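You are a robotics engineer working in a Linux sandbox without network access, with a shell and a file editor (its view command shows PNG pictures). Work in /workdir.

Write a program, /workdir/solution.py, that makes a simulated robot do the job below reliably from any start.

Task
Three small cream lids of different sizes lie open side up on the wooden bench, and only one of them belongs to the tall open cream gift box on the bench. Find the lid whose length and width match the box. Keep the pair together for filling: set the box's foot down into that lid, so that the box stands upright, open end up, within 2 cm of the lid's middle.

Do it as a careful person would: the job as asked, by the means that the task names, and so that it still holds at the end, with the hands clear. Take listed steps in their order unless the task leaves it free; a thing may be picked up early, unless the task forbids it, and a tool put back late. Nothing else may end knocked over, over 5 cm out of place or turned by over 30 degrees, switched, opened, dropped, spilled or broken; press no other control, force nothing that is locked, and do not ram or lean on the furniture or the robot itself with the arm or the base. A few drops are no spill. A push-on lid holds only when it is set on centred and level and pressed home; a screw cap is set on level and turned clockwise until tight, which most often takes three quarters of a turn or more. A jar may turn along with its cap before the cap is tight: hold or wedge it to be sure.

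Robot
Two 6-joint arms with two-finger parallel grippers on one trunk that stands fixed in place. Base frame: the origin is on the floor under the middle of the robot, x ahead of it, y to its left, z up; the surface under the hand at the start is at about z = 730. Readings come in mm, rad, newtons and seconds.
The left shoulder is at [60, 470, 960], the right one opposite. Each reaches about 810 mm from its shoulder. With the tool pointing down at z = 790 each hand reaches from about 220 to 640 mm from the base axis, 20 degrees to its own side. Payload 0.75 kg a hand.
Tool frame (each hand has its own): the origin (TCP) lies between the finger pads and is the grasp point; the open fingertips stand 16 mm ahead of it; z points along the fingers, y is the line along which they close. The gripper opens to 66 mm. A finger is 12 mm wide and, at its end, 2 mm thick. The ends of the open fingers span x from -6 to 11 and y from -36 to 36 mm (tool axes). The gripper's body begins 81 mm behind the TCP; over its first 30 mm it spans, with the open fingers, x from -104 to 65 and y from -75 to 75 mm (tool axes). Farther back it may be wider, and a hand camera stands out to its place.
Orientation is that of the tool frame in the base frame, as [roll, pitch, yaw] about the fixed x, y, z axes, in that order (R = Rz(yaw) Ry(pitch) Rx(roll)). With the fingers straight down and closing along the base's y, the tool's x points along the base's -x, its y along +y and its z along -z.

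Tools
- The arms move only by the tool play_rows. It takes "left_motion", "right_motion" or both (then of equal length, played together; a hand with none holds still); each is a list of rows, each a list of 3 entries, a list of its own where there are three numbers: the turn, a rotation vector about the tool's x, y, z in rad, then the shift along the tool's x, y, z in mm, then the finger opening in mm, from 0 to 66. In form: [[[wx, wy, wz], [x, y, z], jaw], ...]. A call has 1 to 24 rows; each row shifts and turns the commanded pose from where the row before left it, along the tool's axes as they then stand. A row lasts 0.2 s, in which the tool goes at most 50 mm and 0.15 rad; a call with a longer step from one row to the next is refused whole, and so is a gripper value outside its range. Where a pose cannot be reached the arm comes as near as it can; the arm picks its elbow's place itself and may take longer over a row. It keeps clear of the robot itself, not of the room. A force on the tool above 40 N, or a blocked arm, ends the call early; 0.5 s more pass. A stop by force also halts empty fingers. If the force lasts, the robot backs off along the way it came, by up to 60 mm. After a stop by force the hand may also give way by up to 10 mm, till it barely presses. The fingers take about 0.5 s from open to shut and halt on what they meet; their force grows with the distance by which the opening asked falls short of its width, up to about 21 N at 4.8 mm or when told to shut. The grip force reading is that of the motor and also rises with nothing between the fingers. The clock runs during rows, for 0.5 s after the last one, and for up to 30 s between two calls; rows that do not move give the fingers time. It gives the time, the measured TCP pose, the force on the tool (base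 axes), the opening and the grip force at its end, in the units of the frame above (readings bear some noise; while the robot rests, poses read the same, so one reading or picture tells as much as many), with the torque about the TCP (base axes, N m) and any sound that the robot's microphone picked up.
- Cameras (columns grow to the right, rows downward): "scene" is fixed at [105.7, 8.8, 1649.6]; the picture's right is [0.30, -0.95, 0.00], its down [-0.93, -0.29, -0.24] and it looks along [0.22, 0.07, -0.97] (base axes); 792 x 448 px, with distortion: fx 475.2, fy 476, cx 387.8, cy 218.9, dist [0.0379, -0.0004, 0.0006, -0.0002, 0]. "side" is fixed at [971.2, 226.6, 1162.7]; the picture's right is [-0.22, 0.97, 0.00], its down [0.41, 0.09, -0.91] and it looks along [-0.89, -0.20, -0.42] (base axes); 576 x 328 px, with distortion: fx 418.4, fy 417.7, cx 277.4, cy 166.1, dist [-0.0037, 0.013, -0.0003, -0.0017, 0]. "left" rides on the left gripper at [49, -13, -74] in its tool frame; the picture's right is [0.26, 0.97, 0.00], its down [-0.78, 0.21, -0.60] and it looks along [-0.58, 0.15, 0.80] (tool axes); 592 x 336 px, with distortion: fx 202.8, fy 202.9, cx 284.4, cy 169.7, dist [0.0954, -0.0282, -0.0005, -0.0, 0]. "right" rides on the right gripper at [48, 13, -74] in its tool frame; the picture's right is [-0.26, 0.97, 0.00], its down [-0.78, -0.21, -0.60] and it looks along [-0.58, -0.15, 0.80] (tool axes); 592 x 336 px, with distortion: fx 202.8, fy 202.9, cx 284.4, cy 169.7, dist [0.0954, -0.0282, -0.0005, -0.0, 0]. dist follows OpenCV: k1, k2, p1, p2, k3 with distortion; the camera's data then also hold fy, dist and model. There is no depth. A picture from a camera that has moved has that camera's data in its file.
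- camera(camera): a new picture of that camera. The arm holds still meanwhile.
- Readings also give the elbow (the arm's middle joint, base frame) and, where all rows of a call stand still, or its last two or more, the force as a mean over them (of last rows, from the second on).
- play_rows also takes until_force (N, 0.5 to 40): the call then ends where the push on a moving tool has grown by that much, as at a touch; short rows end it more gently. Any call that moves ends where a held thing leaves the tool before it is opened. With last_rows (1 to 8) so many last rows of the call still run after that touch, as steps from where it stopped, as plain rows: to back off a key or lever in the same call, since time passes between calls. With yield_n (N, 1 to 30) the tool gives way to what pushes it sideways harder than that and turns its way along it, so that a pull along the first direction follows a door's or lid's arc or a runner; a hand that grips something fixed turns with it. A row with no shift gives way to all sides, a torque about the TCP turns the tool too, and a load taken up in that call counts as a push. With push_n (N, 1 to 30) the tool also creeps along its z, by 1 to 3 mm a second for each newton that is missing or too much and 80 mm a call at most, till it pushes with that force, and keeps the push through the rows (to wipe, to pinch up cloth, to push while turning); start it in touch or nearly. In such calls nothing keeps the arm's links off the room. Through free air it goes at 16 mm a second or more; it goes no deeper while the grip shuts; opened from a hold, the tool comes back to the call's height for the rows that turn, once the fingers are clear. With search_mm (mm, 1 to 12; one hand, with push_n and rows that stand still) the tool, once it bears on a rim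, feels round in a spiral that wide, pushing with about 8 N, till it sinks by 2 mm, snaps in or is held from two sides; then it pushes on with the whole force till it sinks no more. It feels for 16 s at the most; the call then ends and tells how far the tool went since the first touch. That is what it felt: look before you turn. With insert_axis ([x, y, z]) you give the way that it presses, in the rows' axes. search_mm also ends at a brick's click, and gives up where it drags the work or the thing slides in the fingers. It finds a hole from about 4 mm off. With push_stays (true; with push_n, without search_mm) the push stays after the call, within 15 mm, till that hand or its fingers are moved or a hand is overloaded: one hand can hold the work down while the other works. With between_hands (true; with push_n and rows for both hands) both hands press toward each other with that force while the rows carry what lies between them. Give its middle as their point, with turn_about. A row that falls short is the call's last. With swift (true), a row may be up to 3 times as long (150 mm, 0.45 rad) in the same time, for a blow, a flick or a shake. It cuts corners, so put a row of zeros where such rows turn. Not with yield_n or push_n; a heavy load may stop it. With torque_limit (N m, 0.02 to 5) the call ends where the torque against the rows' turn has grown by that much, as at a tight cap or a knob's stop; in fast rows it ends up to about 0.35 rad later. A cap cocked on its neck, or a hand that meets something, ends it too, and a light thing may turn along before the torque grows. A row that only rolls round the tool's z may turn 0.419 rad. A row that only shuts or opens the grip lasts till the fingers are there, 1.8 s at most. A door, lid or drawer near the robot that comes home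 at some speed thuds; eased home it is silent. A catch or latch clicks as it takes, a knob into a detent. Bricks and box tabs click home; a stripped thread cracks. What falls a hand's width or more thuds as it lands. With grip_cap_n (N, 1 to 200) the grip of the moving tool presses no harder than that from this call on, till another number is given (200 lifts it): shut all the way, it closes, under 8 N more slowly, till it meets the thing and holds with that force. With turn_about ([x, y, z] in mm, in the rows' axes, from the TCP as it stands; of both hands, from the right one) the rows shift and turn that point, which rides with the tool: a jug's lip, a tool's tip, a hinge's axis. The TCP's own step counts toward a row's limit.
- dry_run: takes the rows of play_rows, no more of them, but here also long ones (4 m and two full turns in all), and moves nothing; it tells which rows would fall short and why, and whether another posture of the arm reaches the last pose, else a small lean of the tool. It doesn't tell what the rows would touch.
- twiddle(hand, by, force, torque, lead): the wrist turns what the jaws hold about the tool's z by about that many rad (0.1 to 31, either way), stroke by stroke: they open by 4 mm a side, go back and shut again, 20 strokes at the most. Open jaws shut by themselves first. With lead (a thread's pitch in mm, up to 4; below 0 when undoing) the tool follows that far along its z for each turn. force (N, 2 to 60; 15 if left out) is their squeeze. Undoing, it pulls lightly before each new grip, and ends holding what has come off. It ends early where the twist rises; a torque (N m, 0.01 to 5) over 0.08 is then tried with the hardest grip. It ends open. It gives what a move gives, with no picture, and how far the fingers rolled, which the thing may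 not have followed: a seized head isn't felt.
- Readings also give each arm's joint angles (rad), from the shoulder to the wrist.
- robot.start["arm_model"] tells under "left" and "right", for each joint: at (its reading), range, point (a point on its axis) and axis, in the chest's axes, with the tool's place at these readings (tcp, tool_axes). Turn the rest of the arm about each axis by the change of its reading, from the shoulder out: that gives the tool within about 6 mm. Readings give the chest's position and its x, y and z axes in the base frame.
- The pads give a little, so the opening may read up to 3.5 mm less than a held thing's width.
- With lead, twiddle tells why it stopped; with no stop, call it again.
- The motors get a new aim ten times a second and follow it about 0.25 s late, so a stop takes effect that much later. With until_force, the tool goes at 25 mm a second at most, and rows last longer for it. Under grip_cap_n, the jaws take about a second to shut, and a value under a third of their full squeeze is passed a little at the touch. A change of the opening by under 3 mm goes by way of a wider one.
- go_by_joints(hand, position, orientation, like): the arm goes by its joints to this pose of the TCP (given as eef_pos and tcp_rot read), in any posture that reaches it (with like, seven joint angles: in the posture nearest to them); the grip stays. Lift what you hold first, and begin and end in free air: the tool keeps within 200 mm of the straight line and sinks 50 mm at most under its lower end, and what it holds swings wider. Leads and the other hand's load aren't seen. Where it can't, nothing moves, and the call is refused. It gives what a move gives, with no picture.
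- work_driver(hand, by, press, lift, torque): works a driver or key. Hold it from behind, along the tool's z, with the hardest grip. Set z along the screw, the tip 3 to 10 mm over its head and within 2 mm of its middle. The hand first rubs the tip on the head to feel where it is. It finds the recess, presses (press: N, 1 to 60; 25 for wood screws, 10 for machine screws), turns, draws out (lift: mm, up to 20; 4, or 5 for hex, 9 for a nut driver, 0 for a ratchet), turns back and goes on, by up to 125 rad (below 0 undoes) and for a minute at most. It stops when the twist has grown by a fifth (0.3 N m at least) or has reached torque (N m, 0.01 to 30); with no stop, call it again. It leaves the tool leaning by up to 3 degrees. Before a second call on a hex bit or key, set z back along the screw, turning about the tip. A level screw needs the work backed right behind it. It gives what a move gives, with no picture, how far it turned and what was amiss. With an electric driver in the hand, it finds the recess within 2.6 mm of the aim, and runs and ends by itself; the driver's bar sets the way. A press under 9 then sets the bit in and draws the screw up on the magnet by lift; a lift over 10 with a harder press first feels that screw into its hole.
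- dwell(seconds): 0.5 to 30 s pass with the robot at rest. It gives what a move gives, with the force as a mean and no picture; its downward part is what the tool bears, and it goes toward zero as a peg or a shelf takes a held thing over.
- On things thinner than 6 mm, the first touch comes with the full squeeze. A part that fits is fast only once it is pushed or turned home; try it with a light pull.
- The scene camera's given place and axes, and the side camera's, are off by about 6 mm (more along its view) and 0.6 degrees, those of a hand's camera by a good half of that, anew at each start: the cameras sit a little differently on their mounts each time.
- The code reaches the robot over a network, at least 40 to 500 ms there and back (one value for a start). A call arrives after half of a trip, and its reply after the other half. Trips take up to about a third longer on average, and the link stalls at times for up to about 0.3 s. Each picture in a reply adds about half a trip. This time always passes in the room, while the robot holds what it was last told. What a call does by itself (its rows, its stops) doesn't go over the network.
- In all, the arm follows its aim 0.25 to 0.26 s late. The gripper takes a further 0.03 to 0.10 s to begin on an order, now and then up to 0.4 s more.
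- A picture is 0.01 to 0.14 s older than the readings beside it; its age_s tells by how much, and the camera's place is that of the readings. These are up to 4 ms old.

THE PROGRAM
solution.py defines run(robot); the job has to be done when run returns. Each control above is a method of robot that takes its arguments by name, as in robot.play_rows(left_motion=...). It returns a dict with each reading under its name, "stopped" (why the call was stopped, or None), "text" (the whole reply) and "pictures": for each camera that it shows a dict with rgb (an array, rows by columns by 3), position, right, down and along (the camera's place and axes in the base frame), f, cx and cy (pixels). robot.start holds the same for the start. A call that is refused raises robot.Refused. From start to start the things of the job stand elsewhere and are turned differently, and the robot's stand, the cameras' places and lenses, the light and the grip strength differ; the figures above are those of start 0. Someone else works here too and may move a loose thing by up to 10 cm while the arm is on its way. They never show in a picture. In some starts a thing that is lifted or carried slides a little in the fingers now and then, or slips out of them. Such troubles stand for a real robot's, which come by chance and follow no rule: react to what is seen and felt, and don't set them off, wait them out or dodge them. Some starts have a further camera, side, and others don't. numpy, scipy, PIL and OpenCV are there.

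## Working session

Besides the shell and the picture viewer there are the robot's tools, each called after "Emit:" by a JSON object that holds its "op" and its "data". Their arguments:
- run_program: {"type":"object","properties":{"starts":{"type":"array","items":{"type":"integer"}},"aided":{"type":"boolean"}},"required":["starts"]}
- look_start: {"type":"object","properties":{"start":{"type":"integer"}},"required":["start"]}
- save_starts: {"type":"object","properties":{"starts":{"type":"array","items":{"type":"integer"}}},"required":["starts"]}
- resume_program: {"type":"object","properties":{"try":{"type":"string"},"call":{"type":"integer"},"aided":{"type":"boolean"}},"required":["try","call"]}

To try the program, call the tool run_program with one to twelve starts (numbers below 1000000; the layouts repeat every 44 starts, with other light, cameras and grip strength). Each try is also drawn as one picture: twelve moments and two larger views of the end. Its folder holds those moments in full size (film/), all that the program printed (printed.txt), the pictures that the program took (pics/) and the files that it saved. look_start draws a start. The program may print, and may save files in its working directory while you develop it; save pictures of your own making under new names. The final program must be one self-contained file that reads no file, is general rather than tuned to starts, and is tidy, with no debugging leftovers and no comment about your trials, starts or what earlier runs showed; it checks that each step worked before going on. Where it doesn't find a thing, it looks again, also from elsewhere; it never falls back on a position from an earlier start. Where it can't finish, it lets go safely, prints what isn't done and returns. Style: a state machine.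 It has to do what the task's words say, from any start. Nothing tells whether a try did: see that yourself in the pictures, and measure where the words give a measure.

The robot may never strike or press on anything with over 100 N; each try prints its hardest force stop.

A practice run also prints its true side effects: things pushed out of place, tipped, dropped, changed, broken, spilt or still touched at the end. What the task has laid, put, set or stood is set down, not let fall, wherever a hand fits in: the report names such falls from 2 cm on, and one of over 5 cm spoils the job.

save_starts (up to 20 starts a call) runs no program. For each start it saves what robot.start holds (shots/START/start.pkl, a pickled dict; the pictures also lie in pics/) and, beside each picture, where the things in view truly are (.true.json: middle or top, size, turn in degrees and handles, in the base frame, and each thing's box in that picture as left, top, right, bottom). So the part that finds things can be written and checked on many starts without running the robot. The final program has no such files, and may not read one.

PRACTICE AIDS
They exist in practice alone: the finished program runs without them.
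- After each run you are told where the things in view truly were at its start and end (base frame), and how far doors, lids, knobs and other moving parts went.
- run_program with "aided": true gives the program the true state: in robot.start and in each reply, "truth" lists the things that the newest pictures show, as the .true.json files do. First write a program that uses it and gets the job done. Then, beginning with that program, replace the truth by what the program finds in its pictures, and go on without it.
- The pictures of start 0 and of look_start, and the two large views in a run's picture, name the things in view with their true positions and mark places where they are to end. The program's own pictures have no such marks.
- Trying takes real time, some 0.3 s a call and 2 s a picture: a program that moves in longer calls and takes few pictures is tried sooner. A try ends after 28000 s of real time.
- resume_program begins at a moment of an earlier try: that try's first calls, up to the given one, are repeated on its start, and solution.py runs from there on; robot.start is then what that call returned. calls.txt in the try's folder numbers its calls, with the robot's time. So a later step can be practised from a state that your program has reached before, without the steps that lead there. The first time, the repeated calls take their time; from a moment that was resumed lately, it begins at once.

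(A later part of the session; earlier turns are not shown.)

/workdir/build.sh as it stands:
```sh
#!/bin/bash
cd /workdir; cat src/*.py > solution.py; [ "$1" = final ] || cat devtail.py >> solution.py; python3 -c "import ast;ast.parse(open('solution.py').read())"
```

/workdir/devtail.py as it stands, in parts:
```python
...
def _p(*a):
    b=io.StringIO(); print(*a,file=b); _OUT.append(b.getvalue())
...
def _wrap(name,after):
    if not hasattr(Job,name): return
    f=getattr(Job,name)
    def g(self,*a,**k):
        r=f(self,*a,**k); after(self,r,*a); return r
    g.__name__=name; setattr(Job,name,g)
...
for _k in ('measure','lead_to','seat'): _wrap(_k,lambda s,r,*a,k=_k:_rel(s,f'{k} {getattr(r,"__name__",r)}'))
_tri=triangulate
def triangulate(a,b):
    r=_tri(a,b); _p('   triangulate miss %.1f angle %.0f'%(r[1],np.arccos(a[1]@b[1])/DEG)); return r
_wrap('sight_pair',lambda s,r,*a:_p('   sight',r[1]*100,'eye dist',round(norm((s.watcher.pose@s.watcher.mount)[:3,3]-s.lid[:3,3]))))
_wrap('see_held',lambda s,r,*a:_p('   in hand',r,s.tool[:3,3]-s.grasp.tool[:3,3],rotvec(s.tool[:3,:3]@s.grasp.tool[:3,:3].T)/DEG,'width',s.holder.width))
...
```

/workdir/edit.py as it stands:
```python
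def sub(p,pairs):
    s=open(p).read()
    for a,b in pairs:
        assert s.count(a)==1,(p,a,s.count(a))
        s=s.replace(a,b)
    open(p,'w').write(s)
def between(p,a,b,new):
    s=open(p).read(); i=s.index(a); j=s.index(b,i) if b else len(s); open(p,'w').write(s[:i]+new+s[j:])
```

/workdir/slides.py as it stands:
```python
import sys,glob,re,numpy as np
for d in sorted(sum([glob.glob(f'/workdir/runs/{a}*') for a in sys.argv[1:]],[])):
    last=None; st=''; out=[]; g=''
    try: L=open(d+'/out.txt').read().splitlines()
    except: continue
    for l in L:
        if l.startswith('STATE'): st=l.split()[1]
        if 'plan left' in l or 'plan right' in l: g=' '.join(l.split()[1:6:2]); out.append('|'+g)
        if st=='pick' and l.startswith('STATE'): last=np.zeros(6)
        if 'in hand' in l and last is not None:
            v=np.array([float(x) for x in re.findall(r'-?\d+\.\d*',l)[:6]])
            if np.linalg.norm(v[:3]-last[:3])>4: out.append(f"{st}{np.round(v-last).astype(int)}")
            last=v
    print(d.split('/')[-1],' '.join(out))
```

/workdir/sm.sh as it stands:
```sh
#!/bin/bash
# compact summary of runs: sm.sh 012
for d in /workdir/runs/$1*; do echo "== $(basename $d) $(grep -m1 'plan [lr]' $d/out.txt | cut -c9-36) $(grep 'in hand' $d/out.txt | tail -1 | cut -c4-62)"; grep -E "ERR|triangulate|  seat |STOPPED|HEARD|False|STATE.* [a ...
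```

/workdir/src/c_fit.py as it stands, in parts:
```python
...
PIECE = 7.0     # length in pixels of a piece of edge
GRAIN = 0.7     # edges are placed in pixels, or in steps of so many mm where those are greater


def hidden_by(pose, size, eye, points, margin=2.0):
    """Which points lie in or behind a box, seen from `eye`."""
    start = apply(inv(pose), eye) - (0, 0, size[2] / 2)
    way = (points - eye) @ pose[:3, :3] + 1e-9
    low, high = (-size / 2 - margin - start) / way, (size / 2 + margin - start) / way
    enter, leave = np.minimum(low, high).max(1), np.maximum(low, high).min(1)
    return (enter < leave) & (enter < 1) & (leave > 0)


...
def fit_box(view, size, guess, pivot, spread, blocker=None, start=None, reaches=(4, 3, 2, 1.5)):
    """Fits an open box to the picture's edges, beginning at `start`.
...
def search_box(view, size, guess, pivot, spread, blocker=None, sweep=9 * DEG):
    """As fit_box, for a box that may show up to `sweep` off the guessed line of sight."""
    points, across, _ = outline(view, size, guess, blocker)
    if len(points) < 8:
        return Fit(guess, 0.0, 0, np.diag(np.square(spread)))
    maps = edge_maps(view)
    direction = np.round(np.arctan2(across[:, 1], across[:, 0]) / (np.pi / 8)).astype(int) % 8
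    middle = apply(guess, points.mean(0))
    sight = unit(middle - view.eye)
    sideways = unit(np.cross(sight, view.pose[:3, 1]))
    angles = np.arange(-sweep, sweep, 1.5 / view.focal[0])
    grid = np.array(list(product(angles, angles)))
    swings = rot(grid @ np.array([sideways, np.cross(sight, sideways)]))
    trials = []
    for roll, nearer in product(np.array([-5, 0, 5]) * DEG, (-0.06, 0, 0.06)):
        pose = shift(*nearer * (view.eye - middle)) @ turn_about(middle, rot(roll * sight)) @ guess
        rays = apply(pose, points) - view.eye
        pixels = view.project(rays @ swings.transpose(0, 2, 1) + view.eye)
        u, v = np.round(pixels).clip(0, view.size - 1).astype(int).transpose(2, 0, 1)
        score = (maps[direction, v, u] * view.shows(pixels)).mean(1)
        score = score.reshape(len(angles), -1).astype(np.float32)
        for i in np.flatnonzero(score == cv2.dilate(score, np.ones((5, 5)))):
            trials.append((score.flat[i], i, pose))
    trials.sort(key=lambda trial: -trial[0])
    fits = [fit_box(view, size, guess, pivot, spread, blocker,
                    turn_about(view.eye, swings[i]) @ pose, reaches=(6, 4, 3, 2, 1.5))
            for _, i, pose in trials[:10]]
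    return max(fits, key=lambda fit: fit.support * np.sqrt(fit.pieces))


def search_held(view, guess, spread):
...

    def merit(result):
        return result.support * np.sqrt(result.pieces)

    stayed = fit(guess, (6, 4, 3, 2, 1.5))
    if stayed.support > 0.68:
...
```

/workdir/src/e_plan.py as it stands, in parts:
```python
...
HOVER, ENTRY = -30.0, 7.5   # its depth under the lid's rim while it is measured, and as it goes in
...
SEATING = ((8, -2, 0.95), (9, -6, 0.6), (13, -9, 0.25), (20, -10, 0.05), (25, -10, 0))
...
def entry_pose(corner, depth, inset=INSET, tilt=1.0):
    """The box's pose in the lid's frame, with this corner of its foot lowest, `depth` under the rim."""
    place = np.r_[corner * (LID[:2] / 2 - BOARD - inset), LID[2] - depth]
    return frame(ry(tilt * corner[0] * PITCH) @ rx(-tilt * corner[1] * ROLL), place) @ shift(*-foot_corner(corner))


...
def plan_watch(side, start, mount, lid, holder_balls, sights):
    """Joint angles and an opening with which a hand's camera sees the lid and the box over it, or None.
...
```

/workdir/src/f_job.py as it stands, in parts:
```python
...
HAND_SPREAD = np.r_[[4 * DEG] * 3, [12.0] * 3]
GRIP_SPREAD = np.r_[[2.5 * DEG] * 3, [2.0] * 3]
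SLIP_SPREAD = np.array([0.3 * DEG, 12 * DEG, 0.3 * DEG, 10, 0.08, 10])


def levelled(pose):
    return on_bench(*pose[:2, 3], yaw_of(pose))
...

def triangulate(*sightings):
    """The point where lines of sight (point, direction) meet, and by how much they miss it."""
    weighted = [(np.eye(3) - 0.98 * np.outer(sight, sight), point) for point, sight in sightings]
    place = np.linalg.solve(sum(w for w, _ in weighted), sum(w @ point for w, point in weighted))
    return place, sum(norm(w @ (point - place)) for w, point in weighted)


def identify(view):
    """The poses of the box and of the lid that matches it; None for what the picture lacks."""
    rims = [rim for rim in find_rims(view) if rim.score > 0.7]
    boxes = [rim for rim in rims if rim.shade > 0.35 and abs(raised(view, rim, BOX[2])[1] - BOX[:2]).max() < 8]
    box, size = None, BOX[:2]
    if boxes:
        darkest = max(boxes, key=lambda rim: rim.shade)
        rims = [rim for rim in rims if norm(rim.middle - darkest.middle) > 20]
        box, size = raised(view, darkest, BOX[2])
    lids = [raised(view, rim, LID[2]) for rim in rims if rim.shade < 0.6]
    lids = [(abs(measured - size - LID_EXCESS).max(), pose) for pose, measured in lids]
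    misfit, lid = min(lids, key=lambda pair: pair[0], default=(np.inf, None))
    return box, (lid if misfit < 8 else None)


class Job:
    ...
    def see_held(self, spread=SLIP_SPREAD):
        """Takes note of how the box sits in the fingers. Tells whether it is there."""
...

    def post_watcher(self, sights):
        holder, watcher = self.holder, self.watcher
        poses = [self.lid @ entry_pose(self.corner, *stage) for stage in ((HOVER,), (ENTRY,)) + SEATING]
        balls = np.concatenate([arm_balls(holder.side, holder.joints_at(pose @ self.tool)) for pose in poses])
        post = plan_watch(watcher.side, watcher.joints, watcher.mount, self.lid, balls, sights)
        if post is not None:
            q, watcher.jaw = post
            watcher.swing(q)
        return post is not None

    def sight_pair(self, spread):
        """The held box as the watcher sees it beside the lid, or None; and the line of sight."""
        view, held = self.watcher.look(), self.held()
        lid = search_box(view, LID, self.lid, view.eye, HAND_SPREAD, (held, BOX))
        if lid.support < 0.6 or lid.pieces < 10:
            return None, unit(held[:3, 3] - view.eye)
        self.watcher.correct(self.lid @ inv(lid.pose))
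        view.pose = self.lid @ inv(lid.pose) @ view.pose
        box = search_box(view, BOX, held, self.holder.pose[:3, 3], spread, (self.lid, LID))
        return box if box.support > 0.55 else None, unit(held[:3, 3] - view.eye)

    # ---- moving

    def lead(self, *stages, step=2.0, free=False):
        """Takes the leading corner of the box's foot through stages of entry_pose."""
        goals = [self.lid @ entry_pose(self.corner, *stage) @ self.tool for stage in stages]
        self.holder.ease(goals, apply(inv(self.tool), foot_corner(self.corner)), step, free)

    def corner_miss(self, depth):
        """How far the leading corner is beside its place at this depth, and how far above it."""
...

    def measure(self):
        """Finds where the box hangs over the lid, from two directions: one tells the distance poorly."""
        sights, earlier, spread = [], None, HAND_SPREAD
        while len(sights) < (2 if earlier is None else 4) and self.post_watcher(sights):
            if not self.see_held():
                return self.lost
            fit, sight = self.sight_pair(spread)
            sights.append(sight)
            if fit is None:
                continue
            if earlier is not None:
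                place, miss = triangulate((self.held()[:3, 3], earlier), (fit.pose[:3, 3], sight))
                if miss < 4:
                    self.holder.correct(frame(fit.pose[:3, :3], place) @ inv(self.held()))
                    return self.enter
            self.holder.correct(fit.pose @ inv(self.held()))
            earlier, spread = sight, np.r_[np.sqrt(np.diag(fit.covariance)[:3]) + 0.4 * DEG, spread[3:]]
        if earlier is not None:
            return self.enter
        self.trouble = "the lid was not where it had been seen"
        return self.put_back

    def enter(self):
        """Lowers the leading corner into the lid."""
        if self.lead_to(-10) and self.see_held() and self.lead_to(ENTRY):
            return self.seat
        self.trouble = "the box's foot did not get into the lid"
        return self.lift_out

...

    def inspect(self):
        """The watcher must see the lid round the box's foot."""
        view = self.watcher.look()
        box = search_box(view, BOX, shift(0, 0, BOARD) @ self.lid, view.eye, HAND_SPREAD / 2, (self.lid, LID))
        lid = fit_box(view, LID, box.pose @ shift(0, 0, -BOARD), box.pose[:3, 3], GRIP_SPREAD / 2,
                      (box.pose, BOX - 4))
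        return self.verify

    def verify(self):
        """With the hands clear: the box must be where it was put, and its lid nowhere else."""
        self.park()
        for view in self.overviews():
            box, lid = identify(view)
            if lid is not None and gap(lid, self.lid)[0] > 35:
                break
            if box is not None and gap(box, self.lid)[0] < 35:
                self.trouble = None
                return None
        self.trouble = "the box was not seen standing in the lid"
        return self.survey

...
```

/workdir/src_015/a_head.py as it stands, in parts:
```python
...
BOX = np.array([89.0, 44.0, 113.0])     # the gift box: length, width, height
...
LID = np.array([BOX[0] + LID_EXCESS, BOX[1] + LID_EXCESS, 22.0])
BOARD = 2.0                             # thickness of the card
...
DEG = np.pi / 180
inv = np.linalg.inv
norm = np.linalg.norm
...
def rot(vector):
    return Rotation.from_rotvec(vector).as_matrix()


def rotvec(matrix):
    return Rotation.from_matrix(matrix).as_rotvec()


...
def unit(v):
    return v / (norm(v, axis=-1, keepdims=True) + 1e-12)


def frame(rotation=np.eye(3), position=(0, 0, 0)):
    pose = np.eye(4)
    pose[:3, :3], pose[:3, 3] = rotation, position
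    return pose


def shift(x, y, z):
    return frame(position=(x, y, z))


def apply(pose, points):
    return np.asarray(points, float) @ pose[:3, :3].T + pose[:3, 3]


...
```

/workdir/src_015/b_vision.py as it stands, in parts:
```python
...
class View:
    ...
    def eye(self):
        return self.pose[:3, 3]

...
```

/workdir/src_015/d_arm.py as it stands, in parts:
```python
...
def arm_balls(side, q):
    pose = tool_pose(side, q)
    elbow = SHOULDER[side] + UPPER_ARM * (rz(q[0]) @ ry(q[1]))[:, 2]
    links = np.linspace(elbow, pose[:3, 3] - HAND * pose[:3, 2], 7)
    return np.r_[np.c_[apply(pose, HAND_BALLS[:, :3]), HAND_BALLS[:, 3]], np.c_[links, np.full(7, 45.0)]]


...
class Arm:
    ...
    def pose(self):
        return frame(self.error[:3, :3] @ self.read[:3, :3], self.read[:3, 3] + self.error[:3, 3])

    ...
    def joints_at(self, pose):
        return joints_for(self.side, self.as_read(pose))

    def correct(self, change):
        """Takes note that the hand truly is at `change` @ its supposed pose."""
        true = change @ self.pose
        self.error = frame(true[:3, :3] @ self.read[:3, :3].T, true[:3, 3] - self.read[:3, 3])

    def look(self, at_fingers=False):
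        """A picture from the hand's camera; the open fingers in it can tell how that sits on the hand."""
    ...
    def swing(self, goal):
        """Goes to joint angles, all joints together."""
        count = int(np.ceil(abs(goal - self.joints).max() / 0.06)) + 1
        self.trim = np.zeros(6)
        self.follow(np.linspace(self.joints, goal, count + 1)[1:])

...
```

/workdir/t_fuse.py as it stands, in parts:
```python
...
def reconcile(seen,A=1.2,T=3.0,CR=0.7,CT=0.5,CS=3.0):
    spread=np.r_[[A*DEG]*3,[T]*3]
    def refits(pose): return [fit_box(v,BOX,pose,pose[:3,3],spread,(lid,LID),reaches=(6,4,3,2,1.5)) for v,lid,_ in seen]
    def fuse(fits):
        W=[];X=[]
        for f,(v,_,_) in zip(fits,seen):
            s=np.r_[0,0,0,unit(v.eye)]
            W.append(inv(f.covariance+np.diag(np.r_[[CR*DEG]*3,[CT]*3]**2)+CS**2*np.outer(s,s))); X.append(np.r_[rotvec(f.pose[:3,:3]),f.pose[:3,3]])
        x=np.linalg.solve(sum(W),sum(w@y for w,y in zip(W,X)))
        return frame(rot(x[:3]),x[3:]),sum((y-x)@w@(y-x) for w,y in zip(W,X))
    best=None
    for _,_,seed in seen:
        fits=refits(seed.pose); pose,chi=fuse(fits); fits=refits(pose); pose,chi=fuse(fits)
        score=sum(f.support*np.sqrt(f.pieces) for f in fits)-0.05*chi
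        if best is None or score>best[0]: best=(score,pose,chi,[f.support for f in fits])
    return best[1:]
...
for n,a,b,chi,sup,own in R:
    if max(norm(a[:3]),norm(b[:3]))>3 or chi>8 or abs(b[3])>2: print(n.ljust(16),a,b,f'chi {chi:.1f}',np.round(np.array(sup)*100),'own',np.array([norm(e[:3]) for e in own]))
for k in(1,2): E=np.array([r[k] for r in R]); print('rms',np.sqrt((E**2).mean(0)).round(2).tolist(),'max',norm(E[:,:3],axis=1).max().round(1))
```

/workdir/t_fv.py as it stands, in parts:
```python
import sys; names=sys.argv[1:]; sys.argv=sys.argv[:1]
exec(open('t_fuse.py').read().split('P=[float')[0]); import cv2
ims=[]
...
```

View /workdir/v/a.png

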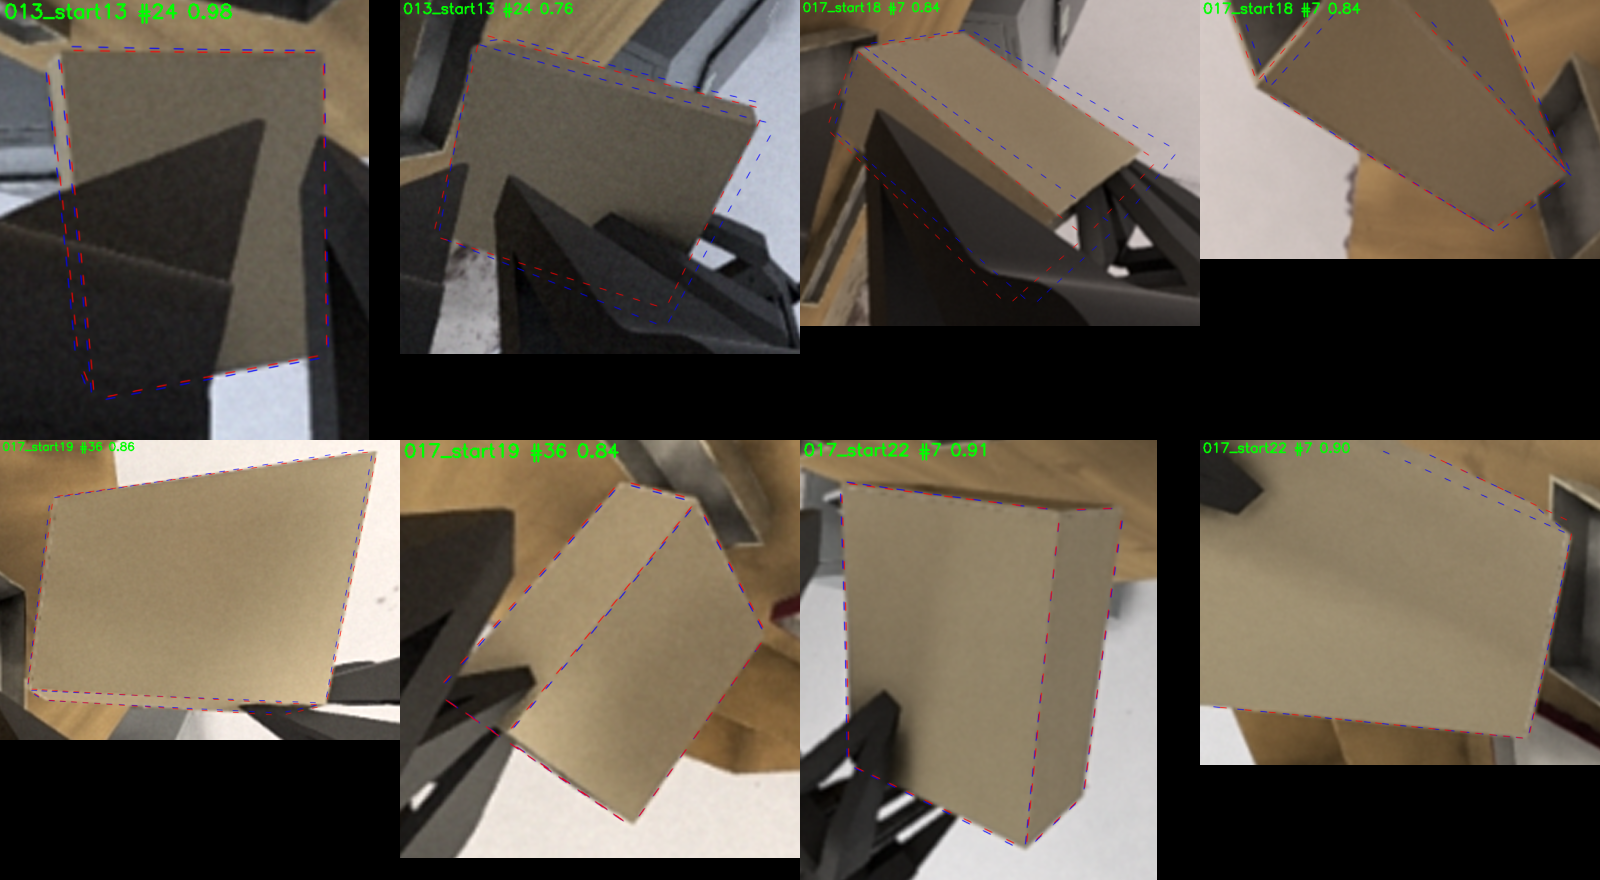

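```bash
cd /workdir && python3 - <<'E'
from edit import *
sub('t_fuse.py',[('''    for _,_,seed in seen:
        fits=refits(seed.pose);''','''    w=[(np.eye(3)-.98*np.outer(unit(v.eye),unit(v.eye)),f.pose[:3,3]) for v,_,f in seen]; place=np.linalg.solve(sum(x for x,_ in w),sum(x@p for x,p in w))
    for seed in [frame(f.pose[:3,:3],p) for _,_,f in seen for p in (f.pose[:3,3],place)]:
        fits=refits(seed);'''),("if max(norm(a[:3]),norm(b[:3]))>3 or chi>8 or abs(b[3])>2:","if not P and(norm(b[:3])>3 or chi>8 or abs(b[3])>2):")])
E
python3 t_fuse.py; for p in "0.7 2 0.7 0.5 3" "1.2 3 0.7 0.5 6" "1.2 3 1.2 1 6" "0.7 3 0.7 0.7 5"; do echo $p; python3 t_fuse.py $p | tail -1; done
```

```text
011_start5 #15   [ 0.7 -0.7  0.6  0.2 -0.3] [-0.6 -1.1  0.7  0.   0. ] chi 17.8 [90. 67.] own [2.5 0.7]
011_start5 #33   [ 1.1 -1.8  0.6  0.5  0.7] [ 0.  -1.6  1.3  0.1  0.3] chi 9.1 [89. 72.] own [2.9 2.6]
011_start9 #6    [ 0.3  0.3  2.  -0.7 -0.2] [-0.1 -0.3  2.  -0.9  0.3] chi 25.9 [95. 84.] own [3.9 2.3]
011_start9 #15   [-0.1 -1.   2.1  4.7  3.1] [0.6 0.1 3.2 2.3 1.5] chi 50.2 [88. 95.] own [ 4.1 12.8]
011_start9 #24   [ 0.1  5.1  3.7 -4.  -3.8] [ 0.2  3.   2.9 -2.  -2.2] chi 83.3 [90. 98.] own [4.4 8.6]
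012_start7 #7    [ 1.4 -6.7 -3.5 -1.6  5.9] [ 2.7 -3.9 -2.3 -0.6  1.6] chi 6.9 [94. 81.] own [1.8 3.3]
013_start13 #7   [-0.6 -3.1 -1.3 -0.9  1.4] [-0.7 -3.  -1.4 -0.5  1.4] chi 1.1 [80. 90.] own [4.8 4.2]
013_start13 #24  [-1.1  0.2 -0.8  0.2 -0.3] [ 1.4 -5.8 -3.8  0.1  0. ] chi 20.1 [97. 60.] own [ 3.2 10.4]
016_start14 #7   [ 0.6 -2.4  0.1 -0.6  0.4] [ 0.8 -2.9 -0.6 -0.9  0.1] chi 4.6 [86. 84.] own [4.  6.5]
017_start18 #7   [-0.2 -0.1 -3.4  0.2  0.1] [-1.6  1.1 -3.5  0.4  0.9] chi 78.0 [84. 83.] own [10.3  3.6]
017_start19 #36  [ 4.4 -2.1 -2.1 -1.4 -0.5] [ 4.2 -2.4 -2.1 -1.7 -0.3] chi 6.3 [86. 82.] own [4.9 3.6]
017_start22 #7   [ 0.1 -0.4  0.3 -0.2 -0.2] [-0.5 -2.   0.   0.4 -0.7] chi 15.6 [91. 90.] own [ 2.  11.1]
017_start23 #7   [-0.9  1.4  0.1 -0.3 -0.7] [-0.4  1.3  0.5  0.2 -1.6] chi 21.5 [92. 89.] own [1.8 3.3]
rms [1.28, 2.14, 1.53, 1.47, 1.46] max 7.7
rms [1.03, 1.74, 1.41, 0.75, 0.79] max 7.1
0.7 2 0.7 0.5 3
rms [1.04, 1.74, 1.54, 0.71, 0.89] max 7.1
1.2 3 0.7 0.5 6
rms [1.04, 1.77, 1.45, 0.75, 0.81] max 7.1
1.2 3 1.2 1 6
rms [1.02, 1.76, 1.42, 0.76, 0.83] max 7.2
0.7 3 0.7 0.7 5
rms [1.03, 1.81, 1.47, 0.72, 0.97] max 7.2
```

```bash
cd /workdir && python3 - <<'E'
from edit import *
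between('src/f_job.py','def triangulate(','def identify(','''def reconcile(*sightings):
    """How badly sightings of the held box disagree, and the pose that suits them best."""
    def refit(pose):
        fits, weights, estimates = [], [], []
        for view, lid, _ in sightings:
            fit = fit_box(view, BOX, pose, pose[:3, 3], GRIP_SPREAD * (0.5, 0.5, 0.5, 1.5, 1.5, 1.5),
                          (lid, LID), reaches=FROM_AFAR)
            depth = np.r_[0, 0, 0, 3 * unit(view.eye)]      # one picture tells the distance poorly
            weights.append(inv(fit.covariance + np.diag(GRIP_SPREAD / 3.7) ** 2 + np.outer(depth, depth)))
            estimates.append(np.r_[rotvec(fit.pose[:3, :3]), fit.pose[:3, 3]])
            fits.append(fit)
        mean = np.linalg.solve(sum(weights), sum(w @ x for w, x in zip(weights, estimates)))
        discord = sum((x - mean) @ w @ (x - mean) for w, x in zip(weights, estimates))
        return sum(map(merit, fits)) - 0.05 * discord, discord, frame(rot(mean[:3]), mean[3:])

    return max((refit(refit(sighting.box)[2]) for sighting in sightings), key=lambda result: result[0])[1:]


''')
sub('src/c_fit.py',[
('''def hidden_by(''','''def merit(fit):
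    return fit.support * np.sqrt(fit.pieces)


def hidden_by('''),
('''GRAIN = 0.7 ''','''FROM_AFAR = (6, 4, 3, 2, 1.5)   # how many pixels to search for edges, round by round
GRAIN = 0.7 '''),
('swings[i]) @ pose, reaches=(6, 4, 3, 2, 1.5))','swings[i]) @ pose, reaches=FROM_AFAR)'),
('return max(fits, key=lambda fit: fit.support * np.sqrt(fit.pieces))','return max(fits, key=merit)'),
('''    def merit(result):
        return result.support * np.sqrt(result.pieces)

    stayed = fit(guess, (6, 4, 3, 2, 1.5))''','''    stayed = fit(guess, FROM_AFAR)''')])
sub('src/f_job.py',[('''SLIP_SPREAD = np.array([0.3 * DEG, 12 * DEG, 0.3 * DEG, 10, 0.08, 10])
''','''SLIP_SPREAD = np.array([0.3 * DEG, 12 * DEG, 0.3 * DEG, 10, 0.08, 10])
# A picture and the poses of lid and box in it, all in the frame in which the readings put the held box.
Sighting = namedtuple("Sighting", "view lid box")
''')])
between('src/f_job.py','    def post_watcher(','    # ---- moving','''    def post_watcher(self, poses, sights):
        """Brings the watcher's camera to a new line of sight, clear of these poses of the holder."""
        holder, watcher = self.holder, self.watcher
        balls = np.concatenate([arm_balls(holder.side, holder.joints_at(pose)) for pose in poses])
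        post = plan_watch(watcher.side, watcher.joints, watcher.mount, self.lid, balls, sights)
        if post is not None:
            q, watcher.jaw = post
            watcher.swing(q)
        return post is not None

    def watch_line(self):
        return unit(apply(self.lid, (0, 0, 45)) - (self.watcher.pose @ self.watcher.mount)[:3, 3])

    def sight_pair(self):
        """The watcher's sighting of the lid and the box over it, or None."""
        view, held = self.watcher.look(), self.held()
        lid = search_box(view, LID, self.lid, view.eye, HAND_SPREAD, (held, BOX))
        if lid.support < 0.6 or lid.pieces < 10:
            return None
        self.watcher.correct(self.lid @ inv(lid.pose))
        view.pose, lid = inv(held) @ self.lid @ inv(lid.pose) @ view.pose, inv(held) @ self.lid
        box = search_box(view, BOX, np.eye(4), self.tool[:3, 3], HAND_SPREAD, (lid, LID))
        return Sighting(view, lid, box.pose) if box.support > 0.55 else None

    def sees_lid_round_foot(self):
        view = self.watcher.look()
        box = search_box(view, BOX, self.lid @ shift(0, 0, BOARD), view.eye, HAND_SPREAD / 2, (self.lid, LID))
        lid = fit_box(view, LID, box.pose @ shift(0, 0, -BOARD), box.pose[:3, 3], GRIP_SPREAD / 2,
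                      (box.pose, BOX - 4))
        return min(box.support, lid.support) > 0.5

''')
between('src/f_job.py','    def measure(','    def enter(','''    def measure(self):
        """Finds where the box hangs over the lid, from new directions until two of them agree."""
        poses = [self.lid @ entry_pose(self.corner, *stage) @ self.tool for stage in ((HOVER,), (ENTRY,)) + SEATING]
        sights, sightings, results = [], [], []
        while len(sights) < (4 if sightings else 2) and self.post_watcher(poses, sights):
            if not self.see_held():
                return self.lost
            new = self.sight_pair()
            sights.append(self.watch_line())
            if new is not None:
                results += [reconcile(new, old) for old in sightings] or [(100, new.box)]
                sightings.append(new)
                if min(discord for discord, _ in results) < 12:
                    break
        if not results:
            self.trouble = "the lid was not where it had been seen"
            return self.put_back
        _, box = min(results, key=lambda result: result[0])
        self.holder.correct(self.held() @ box @ inv(self.held()))
        return self.enter

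''')
between('src/f_job.py','    def inspect(','    def verify(','''    def inspect(self):
        """The watcher must see the lid round the box's foot, from one of three directions."""
        sights = []
        while not self.sees_lid_round_foot():
            sights.append(self.watch_line())
            if len(sights) == 3 or not self.post_watcher([self.holder.pose], sights):
                self.trouble = "the box did not stay upright in the lid"
                return self.survey
        return self.verify

''')
sub('devtail.py',[('''_tri=triangulate
def triangulate(a,b):
    r=_tri(a,b); _p('   triangulate miss %.1f angle %.0f'%(r[1],np.arccos(a[1]@b[1])/DEG)); return r
_wrap('sight_pair',lambda s,r,*a:_p('   sight',r[1]*100,'eye dist\'''','''_tri=reconcile
def reconcile(a,b):
    _depth[0]+=1; r=_tri(a,b); _depth[0]-=1; _p('   triangulate miss %.1f angle %.0f'%(r[0],np.arccos(unit(a.view.eye)@unit(b.view.eye))/DEG)); return r
_wrap('sight_pair',lambda s,r,*a:_p('   sight',s.watch_line()*100,'eye dist\'''')])
E
sed -i 's/grep -E "ERR|triangulate|  seat |STOPPED|HEARD|False|STATE.\* \[a-z\]{3} " $d\/out.txt/sed -n "\/STATE inspect\/,\/STATE [sv]\/{s\/.*fit#[0-9]* \\(...\\) sup \\([0-9.]*\\) n \\([0-9]*\\).*\/   INSPECT \\1 \\2 \\3\/};p" $d\/out.txt | grep -E "INSPECT|ERR|triangulate|  seat |STOPPED|HEARD|False|STATE.* [a-z]{3} "/' sm.sh; ./build.sh; ./sm.sh 018
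```

```text
== 018_start19 right width 44.0 lean 40 [ 0 in hand True [0.4 2.2 1.6] [ 0.1  0.4 -1. ] width 42.8
measure enter inset [15.4 10.1] depth -25.3 rpy [20.2 11.2 -1.9] ERR [ 4.2 -4.8 -3.5] m1.1/51
seat release inset [-14. -9.1] depth 16.6 rpy [ 0.4 -0.9 0.1] 
INSPECT box 0.69 32
INSPECT lid 0.87 19
```

Emit:
{"op": "run_program", "data": {"starts": [24], "aided": true}}

```text
start 24: the program ran to its end; ended at 123 s after 59 calls; force stops 0; side effects: none; picture: runs/019_start24/film.png
truly, at the start (base frame, mm): wide gift box middle [389.0, 30.0, 786.0], turned -45.0 degrees; wide gift box lid middle [525.0, 19.0, 741.0], turned -82.0 degrees; slim gift box lid middle [355.0, 200.0, 741.0], turned -45.0 degrees; front right blank near short wall middle [488.0, 198.0, 731.0], turned to 0.0 degrees (shut 0.0, open 90.0); front left blank near short wall middle [374.0, 312.0, 731.0], turned to 0.0 degrees (shut 0.0, open 90.0); maroon gift box lid middle [468.0, -97.0, 736.0], turned -45.0 degrees; front right blank left long wall middle [498.0, 286.0, 731.0], turned to 0.0 degrees (shut 0.0, open 90.0); front left blank right long wall middle [462.0, 320.0, 731.0], turned to 0.0 degrees (shut 0.0, open 90.0); box blank middle [537.0, 240.0, 731.0], turned -49.0 degrees; box blank middle [417.0, 361.0, 731.0], turned -42.0 degrees; front right blank right long wall middle [577.0, 195.0, 731.0], turned to 0.0 degrees (shut 0.0, open 90.0); front left blank left long wall middle [373.0, 401.0, 731.0], turned to 0.0 degrees (shut 0.0, open 90.0); front right blank far short wall middle [587.0, 283.0, 731.0], turned to 0.0 degrees (shut 0.0, open 90.0); front left blank far short wall middle [461.0, 409.0, 731.0], turned to 0.0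 degrees (shut 0.0, open 90.0); taped tray middle [640.0, 124.0, 739.0], turned -41.0 degrees; batch card middle [269.0, 467.0, 731.0], turned -45.0 degrees
truly, at the end (base frame, mm): wide gift box middle [520.0, 5.0, 788.0], turned -81.0 degrees; wide gift box lid middle [520.0, 4.0, 741.0], turned -80.0 degrees; batch card middle [269.0, 467.0, 731.0], turned -45.0 degrees; bone folder middle [364.0, 555.0, 733.0], turned -37.0 degrees; front left blank left long wall middle [373.0, 401.0, 731.0], turned to 0.0 degrees (shut 0.0, open 90.0); ink pad middle [205.0, 615.0, 738.0], turned -45.0 degrees; box blank middle [417.0, 361.0, 731.0], turned -42.0 degrees; front left blank near short wall middle [374.0, 312.0, 731.0], turned to 0.0 degrees (shut 0.0, open 90.0); front left blank far short wall middle [461.0, 409.0, 731.0], turned to 0.0 degrees (shut 0.0, open 90.0); front left blank right long wall middle [462.0, 320.0, 731.0], turned to 0.0 degrees (shut 0.0, open 90.0); top bench blank near short wall middle [528.0, 469.0, 735.0], turned to -0.0 degrees (shut 0.0, open 90.0); middle bench blank near short wall middle [527.0, 470.0, 733.0], turned to 0.0 degrees (shut 0.0, open 90.0); banded bundle of 20 blanks middle [481.0, 651.0, 750.0], turned -43.0 degrees; bottom bench blank near short wall middle [528.0, 469.0, 731.0], turned to 0.0 degrees (shut 0.0, open 90.0); top bench blank left long wall middle [529.0, 557.0, 735.0], turned to -0.0 degrees (shut 0.0, open 90.0); slim gift box lid middle [355.0, 200.0, 741.0], turned -45.0 degrees
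truly, parts that move: front right blank near short wall turns from 0 (shut) to 90 (open) degrees: 0 at the start, 0 to 0 on the way, 0 at the end; front left blank near short wall turns from 0 (shut) to 90 (open) degrees: 0 at the start, 0 to 0 on the way, 0 at the end; front right blank left long wall turns from 0 (shut) to 90 (open) degrees: 0 at the start, 0 to 0 on the way, 0 at the end; front left blank right long wall turns from 0 (shut) to 90 (open) degrees: 0 at the start, 0 to 0 on the way, 0 at the end; front right blank right long wall turns from 0 (shut) to 90 (open) degrees: 0 at the start, 0 to 0 on the way, 0 at the end; front left blank left long wall turns from 0 (shut) to 90 (open) degrees: 0 at the start, 0 to 0 on the way, 0 at the end; front right blank far short wall turns from 0 (shut) to 90 (open) degrees: 0 at the start, 0 to 0 on the way, 0 at the end; front left blank far short wall turns from 0 (shut) to 90 (open) degrees: 0 at the start, 0 to 0 on the way, 0 at the end
Done: the box stands in its lid.
survey plan approach pick carry tilt measure enter seat release inspect verify
```

```bash
cd /workdir
./sm.sh 019; rm -rf src_019; cp -r src src_019
```

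```text
== 019_start24 left width 44.0 lean 30 [ 0. in hand True [ 2.3 -1.   1.5] [-0.2 -0.4  0.3] width 42.7
measure enter inset [13.3 6.2] depth -21.5 rpy [19.1 12. -0.2] ERR [-1.1 -0.2 1.1] m0.8/32
seat release inset [-15.1 -7.9] depth 17.2 rpy [ 0.3 -0.7 0.1] 
INSPECT box 0.91 53
INSPECT lid 0.61 21
```

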